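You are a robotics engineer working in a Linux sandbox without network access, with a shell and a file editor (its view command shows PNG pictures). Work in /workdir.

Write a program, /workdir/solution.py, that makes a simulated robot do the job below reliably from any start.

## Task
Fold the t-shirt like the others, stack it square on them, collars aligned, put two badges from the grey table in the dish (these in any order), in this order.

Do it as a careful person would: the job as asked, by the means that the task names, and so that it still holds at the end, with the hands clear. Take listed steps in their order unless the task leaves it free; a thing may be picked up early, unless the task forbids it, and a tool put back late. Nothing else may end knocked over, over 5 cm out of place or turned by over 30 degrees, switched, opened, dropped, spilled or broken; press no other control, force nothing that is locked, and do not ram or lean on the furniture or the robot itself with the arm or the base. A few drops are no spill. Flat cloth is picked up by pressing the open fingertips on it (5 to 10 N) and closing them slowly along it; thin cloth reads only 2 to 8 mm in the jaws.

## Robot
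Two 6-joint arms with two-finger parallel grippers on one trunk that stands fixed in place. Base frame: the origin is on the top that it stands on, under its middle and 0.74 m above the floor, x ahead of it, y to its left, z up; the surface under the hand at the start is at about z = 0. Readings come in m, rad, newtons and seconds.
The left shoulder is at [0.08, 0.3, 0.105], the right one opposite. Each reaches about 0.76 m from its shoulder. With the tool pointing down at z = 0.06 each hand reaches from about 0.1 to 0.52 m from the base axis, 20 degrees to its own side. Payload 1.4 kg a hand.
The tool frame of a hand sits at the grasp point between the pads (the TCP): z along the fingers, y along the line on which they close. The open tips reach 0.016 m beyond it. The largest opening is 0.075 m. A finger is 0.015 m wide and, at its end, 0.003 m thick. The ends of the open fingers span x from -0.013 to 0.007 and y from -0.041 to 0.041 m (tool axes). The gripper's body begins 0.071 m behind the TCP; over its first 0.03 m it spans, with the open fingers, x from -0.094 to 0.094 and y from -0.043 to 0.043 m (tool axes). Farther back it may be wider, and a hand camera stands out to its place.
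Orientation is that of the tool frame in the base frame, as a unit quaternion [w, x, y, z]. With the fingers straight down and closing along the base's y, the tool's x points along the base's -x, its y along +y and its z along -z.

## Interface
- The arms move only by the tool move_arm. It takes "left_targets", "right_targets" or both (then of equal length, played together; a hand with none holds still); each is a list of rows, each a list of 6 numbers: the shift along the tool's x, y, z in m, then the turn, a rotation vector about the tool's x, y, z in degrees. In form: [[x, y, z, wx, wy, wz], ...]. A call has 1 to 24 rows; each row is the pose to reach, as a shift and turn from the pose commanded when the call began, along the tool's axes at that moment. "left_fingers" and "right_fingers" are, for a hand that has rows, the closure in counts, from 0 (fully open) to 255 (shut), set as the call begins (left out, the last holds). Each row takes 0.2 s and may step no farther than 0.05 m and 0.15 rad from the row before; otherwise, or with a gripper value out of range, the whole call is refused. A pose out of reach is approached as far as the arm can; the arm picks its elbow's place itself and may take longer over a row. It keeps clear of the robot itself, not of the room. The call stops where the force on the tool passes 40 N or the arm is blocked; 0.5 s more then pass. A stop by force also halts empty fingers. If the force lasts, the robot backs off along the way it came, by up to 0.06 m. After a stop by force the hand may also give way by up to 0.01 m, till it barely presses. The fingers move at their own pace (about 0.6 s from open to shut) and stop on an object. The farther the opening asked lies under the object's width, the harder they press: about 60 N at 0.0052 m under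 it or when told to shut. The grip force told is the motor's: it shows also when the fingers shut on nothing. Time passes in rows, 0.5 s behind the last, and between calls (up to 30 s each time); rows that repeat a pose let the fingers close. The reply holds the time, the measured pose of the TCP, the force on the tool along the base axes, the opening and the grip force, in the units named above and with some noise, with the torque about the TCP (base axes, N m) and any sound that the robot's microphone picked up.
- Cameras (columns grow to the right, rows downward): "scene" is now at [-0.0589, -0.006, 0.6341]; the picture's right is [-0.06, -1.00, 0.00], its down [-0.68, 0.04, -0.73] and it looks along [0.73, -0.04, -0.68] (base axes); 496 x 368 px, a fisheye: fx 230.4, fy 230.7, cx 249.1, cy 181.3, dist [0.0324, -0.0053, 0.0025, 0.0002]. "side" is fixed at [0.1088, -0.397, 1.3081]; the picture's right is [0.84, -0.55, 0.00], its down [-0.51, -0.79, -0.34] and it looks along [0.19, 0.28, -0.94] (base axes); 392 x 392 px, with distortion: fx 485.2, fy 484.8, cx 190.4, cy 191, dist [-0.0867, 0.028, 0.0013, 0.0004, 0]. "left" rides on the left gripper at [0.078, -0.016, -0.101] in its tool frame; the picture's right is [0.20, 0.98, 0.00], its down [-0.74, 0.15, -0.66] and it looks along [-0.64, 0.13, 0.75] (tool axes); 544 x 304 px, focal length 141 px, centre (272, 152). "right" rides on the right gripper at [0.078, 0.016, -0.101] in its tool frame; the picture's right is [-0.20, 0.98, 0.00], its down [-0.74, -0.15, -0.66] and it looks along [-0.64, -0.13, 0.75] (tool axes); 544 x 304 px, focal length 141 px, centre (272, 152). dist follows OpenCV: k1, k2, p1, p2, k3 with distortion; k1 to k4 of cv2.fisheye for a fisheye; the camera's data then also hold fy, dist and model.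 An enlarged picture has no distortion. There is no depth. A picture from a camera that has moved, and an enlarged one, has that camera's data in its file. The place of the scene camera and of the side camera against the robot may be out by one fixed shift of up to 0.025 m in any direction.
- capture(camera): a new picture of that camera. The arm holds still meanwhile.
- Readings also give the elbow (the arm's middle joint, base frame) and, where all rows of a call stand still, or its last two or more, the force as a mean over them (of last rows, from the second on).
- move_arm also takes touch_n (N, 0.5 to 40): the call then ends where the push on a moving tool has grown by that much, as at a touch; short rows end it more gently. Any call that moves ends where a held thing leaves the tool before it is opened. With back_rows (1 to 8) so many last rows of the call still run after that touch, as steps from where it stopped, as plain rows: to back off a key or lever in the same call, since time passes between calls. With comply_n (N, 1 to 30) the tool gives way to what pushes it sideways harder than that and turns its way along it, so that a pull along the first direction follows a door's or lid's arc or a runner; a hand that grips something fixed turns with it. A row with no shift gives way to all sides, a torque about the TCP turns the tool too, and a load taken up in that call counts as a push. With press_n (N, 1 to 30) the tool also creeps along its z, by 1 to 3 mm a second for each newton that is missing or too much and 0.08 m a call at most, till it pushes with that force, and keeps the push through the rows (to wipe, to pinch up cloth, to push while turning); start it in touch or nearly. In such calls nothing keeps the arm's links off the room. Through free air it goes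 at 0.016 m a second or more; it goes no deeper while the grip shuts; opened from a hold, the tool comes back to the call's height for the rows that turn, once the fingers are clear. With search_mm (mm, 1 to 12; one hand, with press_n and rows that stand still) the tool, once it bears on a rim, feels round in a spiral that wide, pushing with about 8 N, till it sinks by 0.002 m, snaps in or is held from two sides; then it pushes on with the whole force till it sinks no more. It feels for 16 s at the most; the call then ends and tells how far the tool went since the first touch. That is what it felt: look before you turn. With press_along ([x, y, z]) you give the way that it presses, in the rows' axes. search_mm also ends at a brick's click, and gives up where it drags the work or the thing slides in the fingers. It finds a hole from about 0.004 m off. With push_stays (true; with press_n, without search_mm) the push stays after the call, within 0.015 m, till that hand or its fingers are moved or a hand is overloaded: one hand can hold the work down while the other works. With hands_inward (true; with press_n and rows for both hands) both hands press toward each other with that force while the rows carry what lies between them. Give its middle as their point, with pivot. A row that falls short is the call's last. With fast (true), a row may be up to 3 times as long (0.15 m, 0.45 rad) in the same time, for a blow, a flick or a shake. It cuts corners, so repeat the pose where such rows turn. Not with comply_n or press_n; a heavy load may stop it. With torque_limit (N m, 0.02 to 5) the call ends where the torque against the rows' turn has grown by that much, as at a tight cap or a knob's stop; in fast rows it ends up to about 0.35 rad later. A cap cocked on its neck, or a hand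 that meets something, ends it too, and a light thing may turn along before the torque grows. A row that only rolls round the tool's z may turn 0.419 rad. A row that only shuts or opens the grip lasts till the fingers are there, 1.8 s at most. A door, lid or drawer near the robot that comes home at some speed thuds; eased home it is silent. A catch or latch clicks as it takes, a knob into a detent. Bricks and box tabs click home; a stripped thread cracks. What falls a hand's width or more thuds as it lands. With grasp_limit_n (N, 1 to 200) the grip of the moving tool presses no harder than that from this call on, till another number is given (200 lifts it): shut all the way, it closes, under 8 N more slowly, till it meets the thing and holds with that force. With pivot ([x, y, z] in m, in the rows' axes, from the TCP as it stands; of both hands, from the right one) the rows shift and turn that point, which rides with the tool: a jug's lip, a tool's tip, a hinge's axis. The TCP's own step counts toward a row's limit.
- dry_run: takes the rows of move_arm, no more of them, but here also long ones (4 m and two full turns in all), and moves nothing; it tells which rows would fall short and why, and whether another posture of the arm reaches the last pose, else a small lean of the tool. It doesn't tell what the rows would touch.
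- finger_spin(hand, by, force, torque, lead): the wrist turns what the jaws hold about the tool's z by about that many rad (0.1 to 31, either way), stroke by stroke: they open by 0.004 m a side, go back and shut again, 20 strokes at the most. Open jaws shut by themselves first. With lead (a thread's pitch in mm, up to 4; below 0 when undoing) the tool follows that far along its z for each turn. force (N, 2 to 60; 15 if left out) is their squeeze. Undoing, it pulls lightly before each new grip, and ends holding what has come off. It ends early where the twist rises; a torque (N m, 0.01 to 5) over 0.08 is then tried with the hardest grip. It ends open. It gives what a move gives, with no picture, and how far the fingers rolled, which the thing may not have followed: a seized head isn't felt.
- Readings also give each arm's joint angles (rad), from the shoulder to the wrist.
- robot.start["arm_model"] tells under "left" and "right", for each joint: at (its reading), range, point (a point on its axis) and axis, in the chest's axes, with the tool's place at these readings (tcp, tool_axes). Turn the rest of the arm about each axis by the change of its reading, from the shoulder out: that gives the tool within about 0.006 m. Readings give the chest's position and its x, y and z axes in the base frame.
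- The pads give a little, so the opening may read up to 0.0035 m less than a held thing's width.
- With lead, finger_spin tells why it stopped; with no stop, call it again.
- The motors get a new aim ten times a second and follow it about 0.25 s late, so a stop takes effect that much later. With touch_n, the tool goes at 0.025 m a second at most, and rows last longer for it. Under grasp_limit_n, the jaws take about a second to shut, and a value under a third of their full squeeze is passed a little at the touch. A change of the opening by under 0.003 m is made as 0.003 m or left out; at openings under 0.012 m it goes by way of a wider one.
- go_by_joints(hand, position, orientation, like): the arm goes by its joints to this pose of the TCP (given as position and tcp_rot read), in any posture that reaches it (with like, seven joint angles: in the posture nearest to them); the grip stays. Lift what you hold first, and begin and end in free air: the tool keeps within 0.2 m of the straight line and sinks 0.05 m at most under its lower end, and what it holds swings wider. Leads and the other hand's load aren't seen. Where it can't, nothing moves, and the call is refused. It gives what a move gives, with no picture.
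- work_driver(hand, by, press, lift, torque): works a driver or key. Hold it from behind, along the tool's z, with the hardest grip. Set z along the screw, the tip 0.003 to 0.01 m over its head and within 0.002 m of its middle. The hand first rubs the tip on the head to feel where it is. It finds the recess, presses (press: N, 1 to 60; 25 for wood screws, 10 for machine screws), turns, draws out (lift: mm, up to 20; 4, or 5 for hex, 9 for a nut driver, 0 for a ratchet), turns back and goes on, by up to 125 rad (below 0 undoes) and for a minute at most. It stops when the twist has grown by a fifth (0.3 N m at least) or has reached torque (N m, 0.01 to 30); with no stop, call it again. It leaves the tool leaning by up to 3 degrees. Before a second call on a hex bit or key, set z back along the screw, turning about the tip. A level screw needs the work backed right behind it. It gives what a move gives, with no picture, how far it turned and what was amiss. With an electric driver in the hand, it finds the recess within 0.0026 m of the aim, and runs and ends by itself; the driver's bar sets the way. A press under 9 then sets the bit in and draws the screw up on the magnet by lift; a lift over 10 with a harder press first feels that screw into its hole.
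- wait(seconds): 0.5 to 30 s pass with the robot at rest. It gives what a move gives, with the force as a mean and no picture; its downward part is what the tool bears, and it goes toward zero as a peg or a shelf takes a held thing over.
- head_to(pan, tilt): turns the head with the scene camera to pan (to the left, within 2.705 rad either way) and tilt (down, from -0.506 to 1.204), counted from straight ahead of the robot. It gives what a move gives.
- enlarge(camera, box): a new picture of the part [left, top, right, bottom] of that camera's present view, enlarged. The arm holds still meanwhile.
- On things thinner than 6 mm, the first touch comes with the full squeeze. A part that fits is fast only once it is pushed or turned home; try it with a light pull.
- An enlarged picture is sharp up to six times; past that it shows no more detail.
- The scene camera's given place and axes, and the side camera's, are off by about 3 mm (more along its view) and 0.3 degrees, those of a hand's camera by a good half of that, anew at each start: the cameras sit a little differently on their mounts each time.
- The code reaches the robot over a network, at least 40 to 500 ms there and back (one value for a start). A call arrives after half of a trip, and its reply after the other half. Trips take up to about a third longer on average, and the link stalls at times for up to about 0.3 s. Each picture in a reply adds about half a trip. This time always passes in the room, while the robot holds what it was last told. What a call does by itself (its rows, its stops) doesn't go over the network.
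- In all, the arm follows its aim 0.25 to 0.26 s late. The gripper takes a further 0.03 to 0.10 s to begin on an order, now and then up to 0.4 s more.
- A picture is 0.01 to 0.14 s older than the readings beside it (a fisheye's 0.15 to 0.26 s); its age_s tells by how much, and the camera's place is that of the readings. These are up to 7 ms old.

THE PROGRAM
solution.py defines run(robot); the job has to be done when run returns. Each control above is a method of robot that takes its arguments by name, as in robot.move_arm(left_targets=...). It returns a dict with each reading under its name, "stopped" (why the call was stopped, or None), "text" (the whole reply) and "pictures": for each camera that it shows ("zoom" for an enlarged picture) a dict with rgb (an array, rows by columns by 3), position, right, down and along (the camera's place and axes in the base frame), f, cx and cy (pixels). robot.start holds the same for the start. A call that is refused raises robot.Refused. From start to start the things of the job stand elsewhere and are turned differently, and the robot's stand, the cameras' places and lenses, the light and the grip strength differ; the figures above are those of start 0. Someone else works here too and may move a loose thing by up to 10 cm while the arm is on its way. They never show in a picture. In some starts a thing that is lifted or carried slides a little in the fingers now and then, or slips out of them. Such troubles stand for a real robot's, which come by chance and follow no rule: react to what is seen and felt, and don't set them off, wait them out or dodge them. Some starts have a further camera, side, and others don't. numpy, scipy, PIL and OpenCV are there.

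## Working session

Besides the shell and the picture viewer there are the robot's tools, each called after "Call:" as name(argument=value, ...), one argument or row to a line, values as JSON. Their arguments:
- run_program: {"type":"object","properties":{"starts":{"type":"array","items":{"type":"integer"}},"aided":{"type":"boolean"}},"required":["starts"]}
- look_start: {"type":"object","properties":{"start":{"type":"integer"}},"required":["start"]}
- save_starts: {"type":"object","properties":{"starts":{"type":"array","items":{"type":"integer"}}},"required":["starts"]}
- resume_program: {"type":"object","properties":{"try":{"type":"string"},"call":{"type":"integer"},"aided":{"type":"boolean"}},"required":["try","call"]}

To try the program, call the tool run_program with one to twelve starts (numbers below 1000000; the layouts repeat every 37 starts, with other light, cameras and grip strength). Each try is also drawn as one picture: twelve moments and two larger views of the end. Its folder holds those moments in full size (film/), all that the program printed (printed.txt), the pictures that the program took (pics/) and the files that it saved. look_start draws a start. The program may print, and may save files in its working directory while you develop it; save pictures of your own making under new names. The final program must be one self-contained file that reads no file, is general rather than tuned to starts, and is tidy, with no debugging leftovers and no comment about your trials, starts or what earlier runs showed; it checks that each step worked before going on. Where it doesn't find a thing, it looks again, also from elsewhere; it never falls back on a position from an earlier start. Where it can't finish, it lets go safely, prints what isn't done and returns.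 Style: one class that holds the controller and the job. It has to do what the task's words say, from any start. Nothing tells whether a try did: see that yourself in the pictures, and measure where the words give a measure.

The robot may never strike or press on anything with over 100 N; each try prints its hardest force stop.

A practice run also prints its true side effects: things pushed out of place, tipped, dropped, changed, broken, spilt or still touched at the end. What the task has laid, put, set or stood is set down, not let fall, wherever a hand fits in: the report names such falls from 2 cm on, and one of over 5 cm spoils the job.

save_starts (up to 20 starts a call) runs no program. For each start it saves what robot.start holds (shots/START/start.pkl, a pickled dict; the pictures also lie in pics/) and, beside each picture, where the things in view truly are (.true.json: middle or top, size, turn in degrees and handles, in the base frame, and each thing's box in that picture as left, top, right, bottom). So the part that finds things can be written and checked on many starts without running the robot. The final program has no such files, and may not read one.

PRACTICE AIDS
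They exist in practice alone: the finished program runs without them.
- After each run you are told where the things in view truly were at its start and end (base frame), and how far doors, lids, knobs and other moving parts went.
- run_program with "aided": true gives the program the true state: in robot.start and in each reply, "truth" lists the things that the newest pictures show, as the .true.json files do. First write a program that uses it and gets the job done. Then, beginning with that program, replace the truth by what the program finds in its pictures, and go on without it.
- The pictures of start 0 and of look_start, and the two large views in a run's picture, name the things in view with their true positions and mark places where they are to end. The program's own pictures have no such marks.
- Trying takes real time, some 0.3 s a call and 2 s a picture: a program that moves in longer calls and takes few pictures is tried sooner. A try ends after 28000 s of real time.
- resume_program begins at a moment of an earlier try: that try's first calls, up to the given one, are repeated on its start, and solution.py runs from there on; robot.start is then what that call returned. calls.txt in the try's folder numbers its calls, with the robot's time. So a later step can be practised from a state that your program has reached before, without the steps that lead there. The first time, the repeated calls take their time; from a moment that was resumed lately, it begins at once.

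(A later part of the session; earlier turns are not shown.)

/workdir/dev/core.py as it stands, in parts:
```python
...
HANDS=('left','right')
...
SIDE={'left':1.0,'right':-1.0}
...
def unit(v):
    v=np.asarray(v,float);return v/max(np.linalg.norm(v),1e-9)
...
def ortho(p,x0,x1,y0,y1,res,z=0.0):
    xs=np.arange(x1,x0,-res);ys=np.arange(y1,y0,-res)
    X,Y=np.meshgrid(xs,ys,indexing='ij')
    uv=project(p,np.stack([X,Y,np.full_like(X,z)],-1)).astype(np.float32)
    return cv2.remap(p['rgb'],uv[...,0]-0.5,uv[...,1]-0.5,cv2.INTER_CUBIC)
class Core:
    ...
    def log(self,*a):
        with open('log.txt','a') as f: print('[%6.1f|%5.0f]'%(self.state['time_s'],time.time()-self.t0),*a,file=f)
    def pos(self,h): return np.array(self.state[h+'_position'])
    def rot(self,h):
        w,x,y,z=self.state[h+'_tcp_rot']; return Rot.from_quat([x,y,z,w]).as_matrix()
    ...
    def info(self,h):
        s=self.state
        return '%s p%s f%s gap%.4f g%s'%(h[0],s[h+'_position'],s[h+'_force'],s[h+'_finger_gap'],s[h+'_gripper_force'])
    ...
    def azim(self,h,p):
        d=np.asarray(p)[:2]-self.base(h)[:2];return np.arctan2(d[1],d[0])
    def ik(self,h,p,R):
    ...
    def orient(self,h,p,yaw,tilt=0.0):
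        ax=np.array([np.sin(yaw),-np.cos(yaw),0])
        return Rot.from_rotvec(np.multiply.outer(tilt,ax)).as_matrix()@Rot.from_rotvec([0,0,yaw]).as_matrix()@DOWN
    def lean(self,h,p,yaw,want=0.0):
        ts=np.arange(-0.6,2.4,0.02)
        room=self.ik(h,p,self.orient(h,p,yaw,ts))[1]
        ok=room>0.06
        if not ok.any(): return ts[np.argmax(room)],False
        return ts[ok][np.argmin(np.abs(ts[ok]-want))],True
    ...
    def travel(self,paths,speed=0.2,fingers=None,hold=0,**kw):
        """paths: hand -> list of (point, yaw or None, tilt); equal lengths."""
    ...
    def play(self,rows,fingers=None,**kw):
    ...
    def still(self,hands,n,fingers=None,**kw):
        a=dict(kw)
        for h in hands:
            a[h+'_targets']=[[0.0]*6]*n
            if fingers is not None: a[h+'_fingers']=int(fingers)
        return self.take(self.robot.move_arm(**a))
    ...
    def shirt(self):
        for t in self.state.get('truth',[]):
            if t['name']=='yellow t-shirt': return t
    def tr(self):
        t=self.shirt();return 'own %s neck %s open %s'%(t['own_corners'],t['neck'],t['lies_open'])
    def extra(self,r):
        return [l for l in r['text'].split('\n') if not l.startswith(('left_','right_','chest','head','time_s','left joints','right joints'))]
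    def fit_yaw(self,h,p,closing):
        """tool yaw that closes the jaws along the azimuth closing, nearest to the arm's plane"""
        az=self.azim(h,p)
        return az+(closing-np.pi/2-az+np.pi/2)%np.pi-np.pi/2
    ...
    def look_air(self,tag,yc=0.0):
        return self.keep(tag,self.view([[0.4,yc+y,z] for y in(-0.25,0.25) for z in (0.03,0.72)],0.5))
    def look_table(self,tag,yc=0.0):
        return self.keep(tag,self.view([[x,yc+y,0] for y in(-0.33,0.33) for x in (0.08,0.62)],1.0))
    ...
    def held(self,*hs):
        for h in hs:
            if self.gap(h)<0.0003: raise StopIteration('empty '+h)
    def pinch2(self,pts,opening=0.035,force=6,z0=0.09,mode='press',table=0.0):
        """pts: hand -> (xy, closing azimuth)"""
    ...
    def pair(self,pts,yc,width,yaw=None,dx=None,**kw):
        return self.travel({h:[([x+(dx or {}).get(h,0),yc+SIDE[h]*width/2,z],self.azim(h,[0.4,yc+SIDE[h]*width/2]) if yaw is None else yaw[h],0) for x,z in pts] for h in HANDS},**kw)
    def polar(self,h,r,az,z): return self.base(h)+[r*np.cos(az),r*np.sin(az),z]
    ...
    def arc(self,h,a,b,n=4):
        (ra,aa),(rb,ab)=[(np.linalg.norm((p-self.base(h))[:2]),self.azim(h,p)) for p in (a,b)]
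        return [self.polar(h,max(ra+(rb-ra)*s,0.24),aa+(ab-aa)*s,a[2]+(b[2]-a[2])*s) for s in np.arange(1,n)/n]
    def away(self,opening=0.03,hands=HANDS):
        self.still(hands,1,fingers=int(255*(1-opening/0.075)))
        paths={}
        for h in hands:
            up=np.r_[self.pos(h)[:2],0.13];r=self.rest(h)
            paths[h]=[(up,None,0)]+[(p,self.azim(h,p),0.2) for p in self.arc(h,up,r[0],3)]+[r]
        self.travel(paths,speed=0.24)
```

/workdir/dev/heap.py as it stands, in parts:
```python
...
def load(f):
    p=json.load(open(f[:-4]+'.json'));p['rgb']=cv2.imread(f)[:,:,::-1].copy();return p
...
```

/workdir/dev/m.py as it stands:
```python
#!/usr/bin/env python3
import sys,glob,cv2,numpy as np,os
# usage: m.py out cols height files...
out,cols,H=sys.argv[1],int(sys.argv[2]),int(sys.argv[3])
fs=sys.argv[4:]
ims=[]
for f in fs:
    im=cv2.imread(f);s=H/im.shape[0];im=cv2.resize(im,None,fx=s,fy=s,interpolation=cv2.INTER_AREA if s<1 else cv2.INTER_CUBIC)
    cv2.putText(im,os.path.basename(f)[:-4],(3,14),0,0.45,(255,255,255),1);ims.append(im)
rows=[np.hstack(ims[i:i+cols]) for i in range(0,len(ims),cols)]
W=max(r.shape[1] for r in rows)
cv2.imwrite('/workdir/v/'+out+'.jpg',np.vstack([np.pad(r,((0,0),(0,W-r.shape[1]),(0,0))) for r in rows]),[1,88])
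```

```bash
cd /workdir; cut -c1-260 runs/012_start34/log.txt; dev/m.py a 4 450 runs/012_start34/k0[2-9]*.png
```

```text
[  54.3|    2] s own [[0.53, -0.005, 0.002], [0.535, -0.321, 0.013], [0.245, -0.33, 0.022], [0.192, 0.034, 0.008]] neck [0.247, -0.21, 0.002] open 0.68
[  60.9|   11] pressed l p[0.5096, -0.0305, 0.0211] f[-7.7, 5.4, 6.2] gap0.0350 g0.2 r p[0.5091, -0.2964, 0.0177] f[6.1, -0.3, 8.3] gap0.0352 g0.0
[  66.6|   36] pinched l p[0.5123, -0.0372, 0.0212] f[3.6, -3.7, 9.9] gap0.0036 g20.2 r p[0.5087, -0.2955, 0.017] f[0.0, 0.5, 8.4] gap0.0024 g59.3
[  71.4|   54] 0.2483592266593163 l p[0.4212, 0.0406, 0.515] f[-1.1, 1.6, -3.3] gap0.0035 g19.5 r p[0.4188, -0.1914, 0.5108] f[1.6, 0.9, 3.3] gap0.0022 g58.5
[  72.8|   61] hem own [[0.438, 0.028, 0.508], [0.438, -0.199, 0.54], [0.45, -0.216, 0.183], [0.457, 0.076, 0.17]] neck [0.422, -0.108, 0.112] open 0.14
[  81.2|   96] laid own [[0.175, 0.059, 0.011], [0.207, -0.198, 0.016], [0.408, -0.315, 0.007], [0.457, 0.089, 0.04]] neck [0.501, -0.096, 0.004] open 0.76
[  90.8|  120] free own [[0.188, 0.063, 0.013], [0.208, -0.206, 0.017], [0.408, -0.315, 0.007], [0.457, 0.089, 0.04]] neck [0.501, -0.096, 0.004] open 0.76
[  90.8|  121] side own [[0.188, 0.063, 0.013], [0.208, -0.206, 0.017], [0.408, -0.315, 0.007], [0.457, 0.089, 0.04]] neck [0.501, -0.096, 0.004] open 0.76
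```

View /workdir/v/a.jpg

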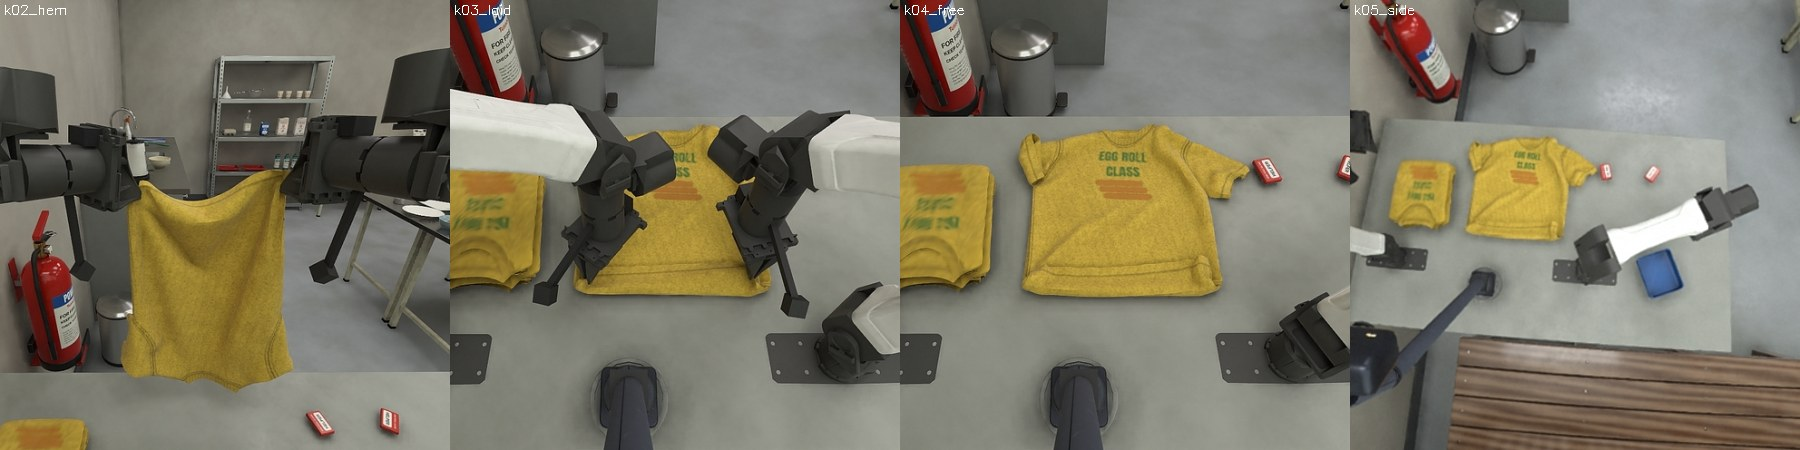

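```bash
cd /workdir; cat > dev/o.py <<'EOF'
#!/usr/bin/env python3
# ortho view of kept pictures with a 5 cm grid: o.py out x0 x1 y0 y1 files
import sys,pickle,cv2,numpy as np,os
sys.path.insert(0,'/workdir/dev')
from core import project,ortho
out=sys.argv[1];x0,x1,y0,y1=map(float,sys.argv[2:6]);res=0.001;ims=[]
for f in sys.argv[6:]:
    p,s=pickle.load(open(f,'rb'))
    im=np.ascontiguousarray(ortho(p,x0,x1,y0,y1,res,0.004)[:,:,::-1])
    px=lambda x,y:(int((y1-y)/res),int((x1-x)/res))
    for x in np.arange(np.ceil(x0/.05)*.05,x1,.05):
        for y in np.arange(np.ceil(y0/.05)*.05,y1,.05): cv2.circle(im,px(x,y),1,(255,0,0),-1)
        cv2.putText(im,'%.2f'%x,px(x,y1),0,0.35,(255,255,255))
    for y in np.arange(np.ceil(y0/.1)*.1,y1,.1): cv2.putText(im,'%.1f'%y,px(x0+.003,y),0,0.35,(255,255,255))
    for t in s.get('truth',[]):
        if t['name']=='yellow t-shirt':
            for q in t['own_corners']+[t['neck']]: cv2.circle(im,px(*q[:2]),3,(0,0,255),-1)
    cv2.putText(im,os.path.basename(f)[:-4],(40,12),0,0.45,(255,255,255));ims.append(im)
n=3 if len(ims)>4 else len(ims)
rows=[np.hstack(ims[i:i+n]) for i in range(0,len(ims),n)];W=rows[0].shape[1]
cv2.imwrite('/workdir/v/'+out+'.jpg',np.vstack([np.pad(r,((0,0),(0,W-r.shape[1]),(0,0))) for r in rows]),[1,90])
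EOF
chmod +x dev/o.py; dev/o.py a 0.05 0.6 -0.4 0.35 runs/012_start34/k04_free.pkl; tail -8 runs/012_start34/calls.txt
```

```text
44 78.3 s move_arm
45 79.8 s move_arm
46 81.2 s head_to
47 81.3 s enlarge
48 86.9 s move_arm
49 90.8 s move_arm
50 90.9 s enlarge
51 91.0 s capture
```

View /workdir/v/a.jpg

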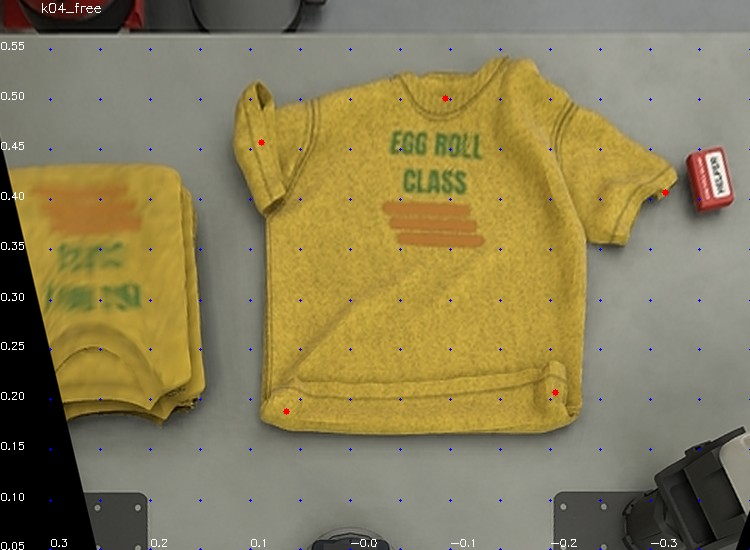

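```bash
cd /workdir; cat > dev/e8.py <<'EOF'
def dry(c,poses):
    a={}
    for h,(p,yaw,tilt) in poses.items():
        p0,R0=c.pos(h),c.rot(h);R=c.orient(h,p,yaw,tilt)
        a[h+'_targets']=[[float(v) for v in np.r_[R0.T@(np.array(p)-p0),np.degrees(Rot.from_matrix(R0.T@R).as_rotvec())]]]
    try: r=c.robot.dry_run(**a)
    except c.robot.Refused as e: return 'REFUSED '+str(e)
    return r
def job(c):
    yc=-0.06
    c.travel({h:[([0.33,0.2*SIDE[h],0.15],c.azim(h,[0.33,0.2*SIDE[h]]),0)] for h in HANDS},speed=0.24)
    r=dry(c,{'right':([0.13,-0.2,0.03],c.azim('right',[0.13,-0.2]),0)});c.log(list(r),r['text'])
    r=dry(c,{h:([0.3,0.03*SIDE[h],0.03],0,0) for h in HANDS});c.log(list(r),r['text'])
    l=np.array([0.468,-0.09+0.112]);r=np.array([0.478,-0.09-0.105])
    c.pinch2({'left':(l,c.azim('left',l)+np.pi/2),'right':(r,c.azim('right',r)+np.pi/2)},opening=0.035,mode='still')
    c.held('left','right')
    W=np.linalg.norm(c.pos('left')-c.pos('right'))+0.01
    c.pair([(0.45,0.15),(0.45,0.48)],yc,W,hold=2);c.log(W,c.info('left'),c.info('right'));c.look_air('sh',yc)
    c.pair([(0.60,0.45),(0.59,0.37),(0.26,0.08),(0.14,0.03)],yc,W);c.look_table('laid',yc)
    c.away();c.look_table('free',yc)
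def run(robot):
    c=Core(robot)
    try: job(c)
    except StopIteration as e: c.log('gave up',e)
EOF
cat dev/core.py dev/e8.py > solution.py
```

```text
(no output)
```

Call:
resume_program(
  try="runs/012_start34",
  call=51,
  aided=true,
)

```text
start 34: the program ran to its end; ended at 117 s after 19 calls; force stops 0; side effects: class shirt is still touched; picture: runs/013_start34/film.png
truly, at the start (base frame, m): yellow t-shirt middle [0.311, -0.186, 0.022], its own corners (two of the hem, then the upper outer ends) [[0.364, -0.17, 0.003], [0.306, -0.191, 0.002], [0.287, -0.12, 0.001], [0.338, -0.306, 0.002]], the middle of its top edge [0.26, -0.214, 0.002], 22% lying open; badge middle [0.397, -0.503, 0.008], turned 148.0 degrees; badge dish top [0.072, -0.529, 0.004], turned 22.0 degrees; badge middle [0.393, -0.348, 0.008], turned 13.0 degrees; dish middle [0.072, -0.529, 0.015], turned 22.0 degrees; folded yellow t-shirt middle [0.264, 0.234, 0.052], turned 90.0 degrees; folded yellow t-shirt middle [0.256, 0.229, 0.031], turned 91.0 degrees; folded yellow t-shirt middle [0.264, 0.237, 0.01], turned 89.0 degrees; fire extinguisher middle [0.801, 0.359, 0.07], turned 0.0 degrees
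truly, at the end (base frame, m): yellow t-shirt middle [0.272, -0.035, 0.007], its own corners (two of the hem, then the upper outer ends) [[0.464, 0.075, 0.005], [0.506, -0.116, 0.002], [0.214, -0.268, 0.021], [0.226, 0.089, 0.022]], the middle of its top edge [0.164, -0.051, 0.015], 74% lying open; badge middle [0.397, -0.503, 0.008], turned 148.0 degrees; badge dish top [0.072, -0.529, 0.004], turned 22.0 degrees; badge middle [0.393, -0.348, 0.008], turned 13.0 degrees; folded yellow t-shirt middle [0.256, 0.229, 0.031], turned 91.0 degrees; folded yellow t-shirt middle [0.264, 0.234, 0.052], turned 90.0 degrees; folded yellow t-shirt middle [0.264, 0.237, 0.01], turned 89.0 degrees; dish middle [0.072, -0.529, 0.015], turned 22.0 degrees
```

```bash
cd /workdir; cut -c1-400 runs/013_start34/log.txt; dev/m.py a 4 450 runs/013_start34/k*.png
```

```text
[  94.0|    2] ['stopped', 'text', 'right hand would fall short', 'truth', 'pictures'] right hand would fall short: row 1 (row 1: the arm would meet the robot's body; short by 0.057 m and 0.157 rad; no clear posture reaches the last pose from here; it does with the tool turned by [-0.524, -0.087, 0.0] rad about the base axes)
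[  94.0|    3] ['stopped', 'text', 'left hand would fall short', 'right hand would fall short', 'truth', 'pictures'] left hand would fall short: row 1 (row 1: the arm would meet the other arm; short by 0.072 m and 0.122 rad; another posture of the arm reaches the last pose)
right hand would fall short: row 1 (row 1: the arm would meet the other arm; short by 0.063 m and 0.105 rad; another posture of the arm reaches the last pose)
[  98.6|   15] pressed l p[0.4691, 0.0193, 0.0199] f[-4.9, 4.5, 3.9] gap0.0354 g0.0 r p[0.4779, -0.1959, 0.018] f[7.0, 1.7, 8.5] gap0.0352 g0.0
[ 100.4|   26] pinched l p[0.4695, 0.0171, 0.0205] f[3.9, -2.9, 8.1] gap0.0028 g59.1 r p[0.4774, -0.1943, 0.0179] f[-5.5, -1.2, 4.7] gap0.0022 g58.8
[ 105.0|   66] 0.22156353655580635 l p[0.4504, 0.0468, 0.47] f[3.5, -2.8, 4.6] gap0.0028 g59.0 r p[0.4476, -0.1679, 0.4702] f[-1.3, -0.7, -2.9] gap0.0022 g59.1
[ 106.3|   82] sh own [[0.423, 0.039, 0.089], [0.411, -0.185, 0.081], [0.501, -0.123, 0.353], [0.472, 0.092, 0.346]] neck [0.491, -0.071, 0.445] open 0.12
[ 114.6|  168] laid own [[0.464, 0.075, 0.005], [0.507, -0.116, 0.002], [0.226, -0.255, 0.03], [0.226, 0.084, 0.023]] neck [0.164, -0.058, 0.018] open 0.71
[ 116.5|  181] free own [[0.464, 0.075, 0.005], [0.506, -0.116, 0.002], [0.214, -0.268, 0.021], [0.226, 0.09, 0.022]] neck [0.164, -0.051, 0.015] open 0.74
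```

View /workdir/v/a.jpg

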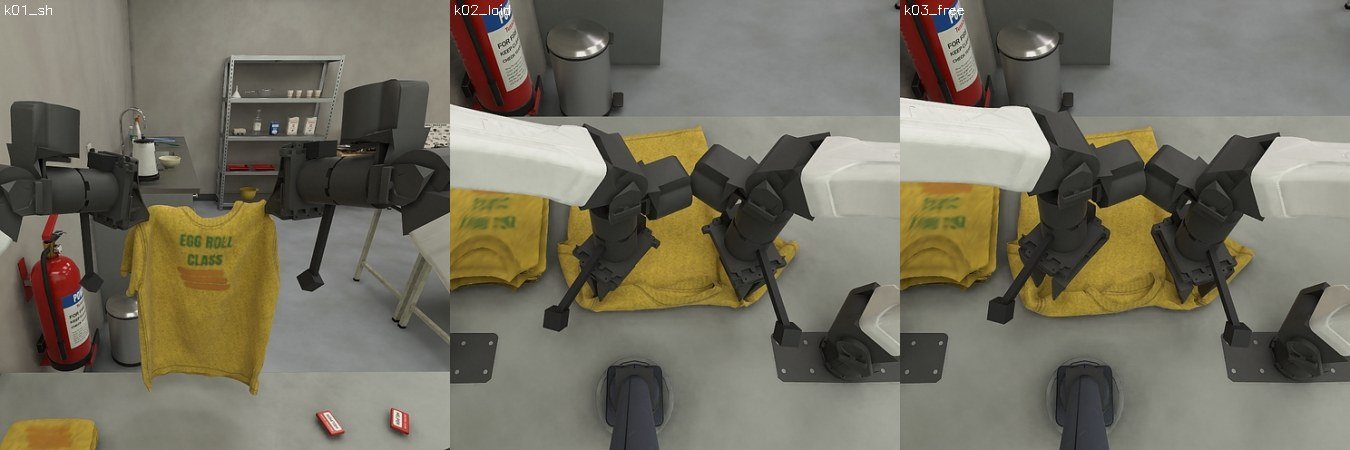

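```bash
cd /workdir; cat > dev/e9.py <<'EOF'
def rz(a): return Rot.from_rotvec([0,0,a]).as_matrix()
def about(axis,a): return Rot.from_rotvec(unit(axis)*a).as_matrix()
class X(Core):
    def fix(self,h,p,R):
        az=self.azim(h,p);ts=np.arange(-0.8,2.0,0.02)
        Rs=Rot.from_rotvec(np.outer(ts,[np.sin(az),-np.cos(az),0])).as_matrix()@R
        room=self.ik(h,p,Rs)[1];ok=room>0.06
        if not ok.any():
            self.log('UNREACHABLE',h,np.round(p,3));return Rs[np.argmax(room)]
        return Rs[ok][np.argmin(np.abs(ts[ok]))]
    def move(self,paths,speed=0.2,fingers=None,hold=0,**kw):
        turn=0.28 if kw.get('fast') else 0.14
        rows={h:[] for h in paths};cur={h:(self.pos(h),self.rot(h)) for h in paths};last=dict(cur)
        for k in range(len(next(iter(paths.values())))):
            goal={h:(np.array(paths[h][k][0],float),self.fix(h,*paths[h][k])) for h in paths}
            rv={h:Rot.from_matrix(goal[h][1]@cur[h][1].T).as_rotvec() for h in paths}
            n=int(np.ceil(max(max(np.linalg.norm(goal[h][0]-cur[h][0])/(speed*0.2),np.linalg.norm(rv[h])/turn*1.05,0.01) for h in paths)))
            for i in range(1,n+1):
                pose={};m=1
                for h in paths:
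                    p=cur[h][0]+(goal[h][0]-cur[h][0])*i/n
                    R=self.fix(h,p,Rot.from_rotvec(rv[h]*i/n).as_matrix()@cur[h][1])
                    d=Rot.from_matrix(R@last[h][1].T).as_rotvec();pose[h]=(p,R,d);m=max(m,int(np.ceil(np.linalg.norm(d)/(turn*1.05))))
                for h in paths:
                    p,R,d=pose[h];p0,R0=last[h]
                    rows[h]+=[(p0+(p-p0)*j/m,Rot.from_rotvec(d*j/m).as_matrix()@R0) for j in range(1,m+1)]
                    last[h]=(p,R)
            cur=goal
        for h in paths: rows[h]+=[rows[h][-1]]*hold
        r=self.play(rows,fingers,**kw)
        for h in paths:
            e=np.linalg.norm(self.pos(h)-rows[h][-1][0])
            if e>0.015: self.log('SHORT',h,round(e,3),self.extra(r)[:2])
        return r
    def level(self,h,p,closing):
        yaw=self.fit_yaw(h,p,closing);t,ok=self.lean(h,np.array(p),yaw,0.0)
        return self.orient(h,p,yaw,t)
    def nip(self,h,xy,closing,opening=0.035,top=0.0):
        p=np.array([*xy,top+0.024]);R=self.level(h,p,closing)
        self.move({h:[(p+[0,0,0.07],R)]},fingers={h:255*(1-opening/0.075)},speed=0.3,fast=True)
        self.move({h:[(p,R)]},speed=0.15)
        self.still([h],5,press_n=6);self.still([h],2,fingers=255);self.log('nip',self.info(h));self.held(h)
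        return R
    def turn_over(self,h,to,R,height,lean=0.7,end=0.03):
        a=self.pos(h);b=np.array([*to,end]);d=unit(np.r_[(b-a)[:2],0]);ax=np.cross([0,0,1],d)
        path=[]
        for s in np.linspace(0,1,7)[1:]:
            p=a+(b-a)*(1-np.cos(np.pi*s))/2+[0,0,height*np.sin(np.pi*s)]
            path.append((p,about(ax,lean*s)@R))
        self.move({h:path},speed=0.15)
        self.still([h],1,fingers=int(255*(1-0.025/0.075)))
        R=self.rot(h);self.move({h:[(self.pos(h)-R[:,2]*0.04,R),(self.pos(h)-R[:,2]*0.04+[0,0,0.07],R)]})
    def park(self,h):
        az=0.15 if h=='left' else -0.9;p=self.polar(h,0.28,az,0.18)
        self.move({h:[(q,self.orient(h,q,self.azim(h,q),0.2)) for q in self.arc(h,self.pos(h),p,2)+[p]]},speed=0.35,fast=True)
def job(c):
    yc=-0.079;Y=np.pi/2
    R=c.nip('right',(0.415,-0.288),Y);c.turn_over('right',(0.415,-0.062),R,0.09);c.park('right');c.look_table('rs',yc)
    R=c.nip('right',(0.195,-0.218),Y);c.turn_over('right',(0.195,-0.13),R,0.035,lean=0.4);c.park('right');c.look_table('rh',yc)
    R=c.nip('left',(0.45,0.075),Y);c.turn_over('left',(0.45,-0.045),R,0.05,lean=0.3);c.park('left');c.look_table('ls',yc)
    R=c.nip('left',(0.185,0.06),Y);c.turn_over('left',(0.185,-0.028),R,0.035,lean=0.4);c.park('left');c.look_table('lh',yc)
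def run(robot):
    c=X(robot)
    try: job(c)
    except StopIteration as e: c.log('gave up',e)
EOF
cat dev/core.py dev/e9.py > solution.py
```

```text
(no output)
```

Call:
resume_program(
  try="runs/012_start34",
  call=51,
  aided=true,
)

```text
start 34: the program ran to its end; ended at 115 s after 14 calls; force stops 0; side effects: class shirt is still touched; picture: runs/014_start34/film.png
truly, at the start (base frame, m): yellow t-shirt middle [0.311, -0.186, 0.022], its own corners (two of the hem, then the upper outer ends) [[0.364, -0.17, 0.003], [0.306, -0.191, 0.002], [0.287, -0.12, 0.001], [0.338, -0.306, 0.002]], the middle of its top edge [0.26, -0.214, 0.002], 22% lying open; badge middle [0.397, -0.503, 0.008], turned 148.0 degrees; badge dish top [0.072, -0.529, 0.004], turned 22.0 degrees; badge middle [0.393, -0.348, 0.008], turned 13.0 degrees; dish middle [0.072, -0.529, 0.015], turned 22.0 degrees; folded yellow t-shirt middle [0.264, 0.234, 0.052], turned 90.0 degrees; folded yellow t-shirt middle [0.256, 0.229, 0.031], turned 91.0 degrees; folded yellow t-shirt middle [0.264, 0.237, 0.01], turned 89.0 degrees; fire extinguisher middle [0.801, 0.359, 0.07], turned 0.0 degrees
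truly, at the end (base frame, m): yellow t-shirt middle [0.326, -0.056, 0.008], its own corners (two of the hem, then the upper outer ends) [[0.188, 0.063, 0.013], [0.211, -0.191, 0.025], [0.399, -0.054, 0.021], [0.457, 0.09, 0.04]], the middle of its top edge [0.507, -0.091, 0.005], 62% lying open; badge middle [0.397, -0.503, 0.008], turned 148.0 degrees; badge dish top [0.072, -0.529, 0.004], turned 22.0 degrees; badge middle [0.393, -0.348, 0.008], turned 13.0 degrees; folded yellow t-shirt middle [0.264, 0.234, 0.052], turned 90.0 degrees; folded yellow t-shirt middle [0.256, 0.229, 0.031], turned 91.0 degrees; folded yellow t-shirt middle [0.264, 0.237, 0.01], turned 89.0 degrees; dish middle [0.072, -0.529, 0.015], turned 22.0 degrees
```

```bash
cd /workdir; cut -c1-300 runs/014_start34/log.txt; dev/o.py a 0.1 0.6 -0.36 0.16 runs/014_start34/k*.pkl; tail -3 runs/014_start34/calls.txt
```

```text
[ 101.5|   36] nip r p[0.413, -0.2873, 0.0175] f[-2.0, -0.7, 4.8] gap0.0034 g17.2
[ 109.5|   69] rs own [[0.188, 0.063, 0.013], [0.206, -0.161, 0.031], [0.405, -0.05, 0.021], [0.457, 0.09, 0.04]] neck [0.507, -0.091, 0.005] open 0.61
[ 115.3|   85] nip r p[0.1965, -0.2113, 0.018] f[-0.3, -1.7, 7.8] gap0.0000 g43.6
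[ 115.3|   85] gave up empty right
63 112.5 s move_arm
64 114.1 s move_arm
65 115.3 s move_arm
```

View /workdir/v/a.jpg

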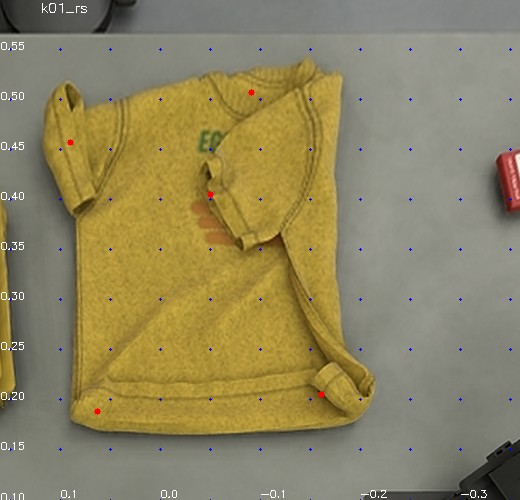

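```bash
cd /workdir; sed -n 50,65p runs/014_start34/calls.txt; python3 - <<'EOF'
s=open('dev/e9.py').read()
open('dev/x9.py','w').write(s[:s.index('def job(c):')])
EOF
cat > dev/e10.py <<'EOF'
def outline(c,tag):
    p=dict(c.look_table(tag,-0.08));p['position']=np.array(p['position'])-[0.012,0.004,0]
    im=ortho(p,0.08,0.56,-0.36,0.128,0.002,0.006).astype(float)
    m=((im[...,0]+im[...,1])/2>1.6*im[...,2]+10)&(im[...,1]>0.55*im[...,0])
    m=cv2.morphologyEx(m.astype(np.uint8),cv2.MORPH_OPEN,np.ones((3,3)))
    n,lab,st,_=cv2.connectedComponentsWithStats(m);i,j=np.nonzero(lab==1+np.argmax(st[1:,4]))
    return np.c_[0.56-0.002*i,0.128-0.002*j]
def job(c):
    yc=-0.079;Y=np.pi/2
    for k in range(5):
        P=outline(c,'o');v=P[:,1]-yc;i=np.argmax(np.abs(v));ex=abs(v[i])-0.095;s=np.sign(v[i])
        c.log('sticks out',P[i],ex)
        if ex<0.012: break
        h='left' if s>0 else 'right'
        near=P[s*v>abs(v[i])-0.02];near=near[np.abs(near[:,0]-P[i,0])<0.05]
        q=np.array([near[:,0].mean(),P[i,1]-s*0.017])
        R=c.nip(h,q,Y,0.045);d=max(2*(ex-0.017),0.06)
        c.turn_over(h,q-[0,s*d],R,d*0.4,lean=0.4);c.park(h)
    x0=np.percentile(P[:,0],0.5);x1=np.percentile(P[:,0],99.5);c.log(x0,x1)
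    h='left'
    R=c.nip(h,(x0+0.018,yc),0,0.04)
    fold=x1-0.225;c.turn_over(h,(2*fold-x0-0.018,yc),R,0.11,lean=0.0,end=0.04);c.park(h)
    P=outline(c,'half');x0=np.percentile(P[:,0],0.5);x1=np.percentile(P[:,0],99.5);c.log(x0,x1)
def run(robot):
    c=X(robot)
    try: job(c)
    except StopIteration as e: c.log('gave up',e)
EOF
cat dev/core.py dev/x9.py dev/e10.py > solution.py
```

```text
50 90.9 s enlarge
51 91.0 s capture
52 93.1 s move_arm
53 94.2 s move_arm
54 95.8 s move_arm
55 101.5 s move_arm
56 104.5 s move_arm
57 105.9 s move_arm
58 107.1 s move_arm
59 109.5 s move_arm
60 109.5 s capture
61 109.6 s enlarge
62 111.4 s move_arm
63 112.5 s move_arm
64 114.1 s move_arm
65 115.3 s move_arm
```

Call:
resume_program(
  try="runs/014_start34",
  call=59,
  aided=true,
)

```text
start 34: the program ran to its end; ended at 181 s after 47 calls; force stops 0; side effects: none; picture: runs/015_start34/film.png
truly, at the start (base frame, m): yellow t-shirt middle [0.311, -0.186, 0.022], its own corners (two of the hem, then the upper outer ends) [[0.364, -0.17, 0.003], [0.306, -0.191, 0.002], [0.287, -0.12, 0.001], [0.338, -0.306, 0.002]], the middle of its top edge [0.26, -0.214, 0.002], 22% lying open; badge middle [0.397, -0.503, 0.008], turned 148.0 degrees; badge dish top [0.072, -0.529, 0.004], turned 22.0 degrees; badge middle [0.393, -0.348, 0.008], turned 13.0 degrees; dish middle [0.072, -0.529, 0.015], turned 22.0 degrees; folded yellow t-shirt middle [0.264, 0.234, 0.052], turned 90.0 degrees; folded yellow t-shirt middle [0.256, 0.229, 0.031], turned 91.0 degrees; folded yellow t-shirt middle [0.264, 0.237, 0.01], turned 89.0 degrees; fire extinguisher middle [0.801, 0.359, 0.07], turned 0.0 degrees
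truly, at the end (base frame, m): yellow t-shirt middle [0.382, -0.073, 0.017], its own corners (two of the hem, then the upper outer ends) [[0.309, -0.018, 0.037], [0.343, -0.142, 0.04], [0.4, -0.053, 0.009], [0.441, -0.068, 0.024]], the middle of its top edge [0.505, -0.086, 0.004], 27% lying open; badge middle [0.397, -0.503, 0.008], turned 148.0 degrees; badge dish top [0.072, -0.529, 0.004], turned 22.0 degrees; badge middle [0.393, -0.348, 0.008], turned 13.0 degrees; folded yellow t-shirt middle [0.264, 0.234, 0.052], turned 90.0 degrees; folded yellow t-shirt middle [0.256, 0.229, 0.031], turned 91.0 degrees; folded yellow t-shirt middle [0.264, 0.237, 0.01], turned 89.0 degrees; dish middle [0.072, -0.529, 0.015], turned 22.0 degrees
```

```bash
cd /workdir; cut -c1-200 runs/015_start34/log.txt; dev/o.py a 0.1 0.6 -0.3 0.16 runs/015_start34/k*.pkl; tail -3 runs/015_start34/calls.txt
```

```text
[ 109.5|    2] o own [[0.188, 0.063, 0.013], [0.206, -0.161, 0.031], [0.405, -0.05, 0.021], [0.457, 0.09, 0.04]] neck [0.507, -0.091, 0.005] open 0.61
[ 109.5|    2] sticks out [0.452 0.112] 0.096
[ 115.7|   21] nip l p[0.4504, 0.0944, 0.0173] f[1.6, -1.0, 6.0] gap0.0038 g58.6
[ 123.2|   53] o own [[0.213, 0.058, 0.018], [0.207, -0.157, 0.031], [0.408, -0.053, 0.019], [0.45, -0.072, 0.026]] neck [0.509, -0.094, 0.004] open 0.51
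[ 123.2|   53] sticks out [0.212 0.088] 0.07199999999999998
[ 128.9|   69] nip l p[0.211, 0.0667, 0.0202] f[0.7, -1.8, 5.9] gap0.0031 g58.8
[ 134.9|   91] o own [[0.221, -0.035, 0.013], [0.205, -0.153, 0.031], [0.407, -0.052, 0.019], [0.444, -0.07, 0.026]] neck [0.509, -0.093, 0.005] open 0.48
[ 134.9|   91] sticks out [ 0.206 -0.206] 0.032
[ 140.8|  108] nip r p[0.1991, -0.187, 0.0213] f[1.4, 0.4, 3.7] gap0.0024 g58.9
[ 151.4|  144] o own [[0.214, -0.042, 0.011], [0.197, -0.117, 0.019], [0.402, -0.056, 0.019], [0.439, -0.073, 0.024]] neck [0.508, -0.094, 0.005] open 0.47
[ 151.4|  144] sticks out [0.35  0.034] 0.018000000000000002
[ 157.5|  163] nip l p[0.3455, 0.0137, 0.0194] f[0.5, -1.0, 6.1] gap0.0035 g58.8
[ 163.3|  185] o own [[0.218, -0.037, 0.013], [0.201, -0.113, 0.019], [0.403, -0.055, 0.018], [0.442, -0.072, 0.022]] neck [0.507, -0.083, 0.004] open 0.43
[ 163.3|  185] sticks out [0.24  0.026] 0.009999999999999995
[ 163.3|  185] 0.16200000000000003 0.5190199999999968
[ 174.1|  232] nip l p[0.1835, -0.0792, 0.0257] f[0.6, -3.3, 8.4] gap0.0062 g30.5
[ 181.3|  308] half own [[0.309, -0.018, 0.037], [0.343, -0.142, 0.04], [0.4, -0.053, 0.009], [0.441, -0.068, 0.024]] neck [0.505, -0.086, 0.004] open 0.27
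[ 181.3|  308] 0.31600000000000006 0.518
104 179.1 s move_arm
105 181.3 s move_arm
106 181.3 s enlarge
```

View /workdir/v/a.jpg

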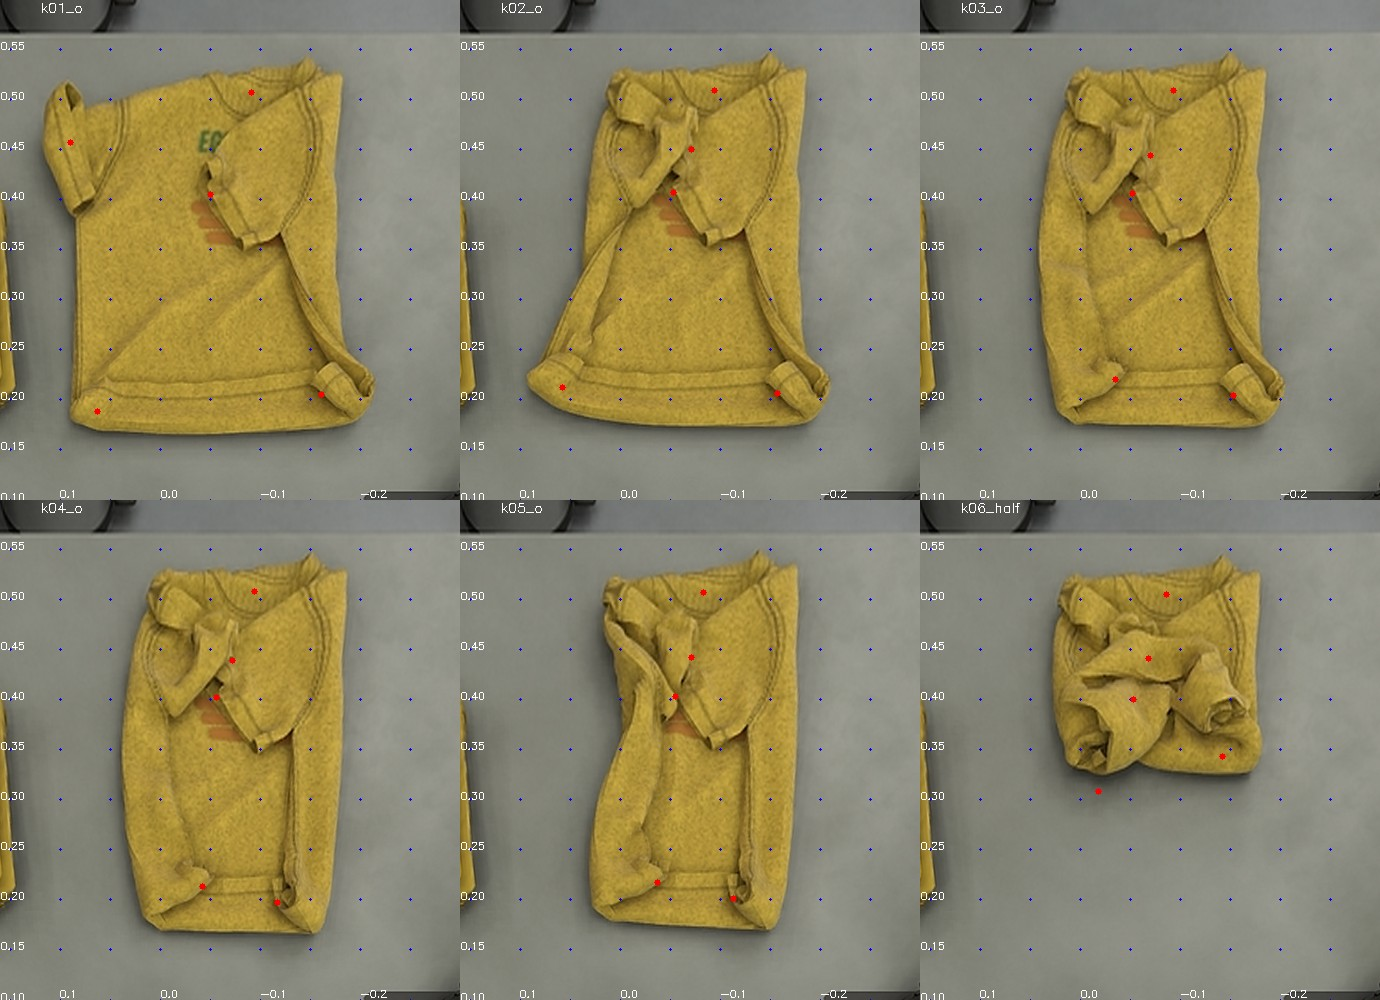

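```bash
cd /workdir; cat > dev/edges.py <<'EOF'
import pickle,sys,cv2,numpy as np
sys.path.insert(0,'dev')
from core import ortho
ims=[]
for i in range(37):
    s=pickle.load(open(f'shots/{i}/start.pkl','rb'));p=s['pictures']['side' if 'side' in s['pictures'] else 'scene']
    im=np.ascontiguousarray(ortho(p,-0.25,0.7,-0.85,0.9,0.005)[:,:,::-1])
    for x in (0.5,0.6): cv2.line(im,(0,int((0.7-x)/.005)),(349,int((0.7-x)/.005)),(0,0,255) if x==0.5 else (255,0,0),1)
    cv2.putText(im,str(i),(3,185),0,0.6,(0,255,255),2);ims.append(im)
ims+=[ims[0]*0]*5
cv2.imwrite('v/a.jpg',np.vstack([np.hstack(ims[i:i+6]) for i in range(0,42,6)]),[1,88])
EOF
python3 dev/edges.py
```

```text
(no output)
```

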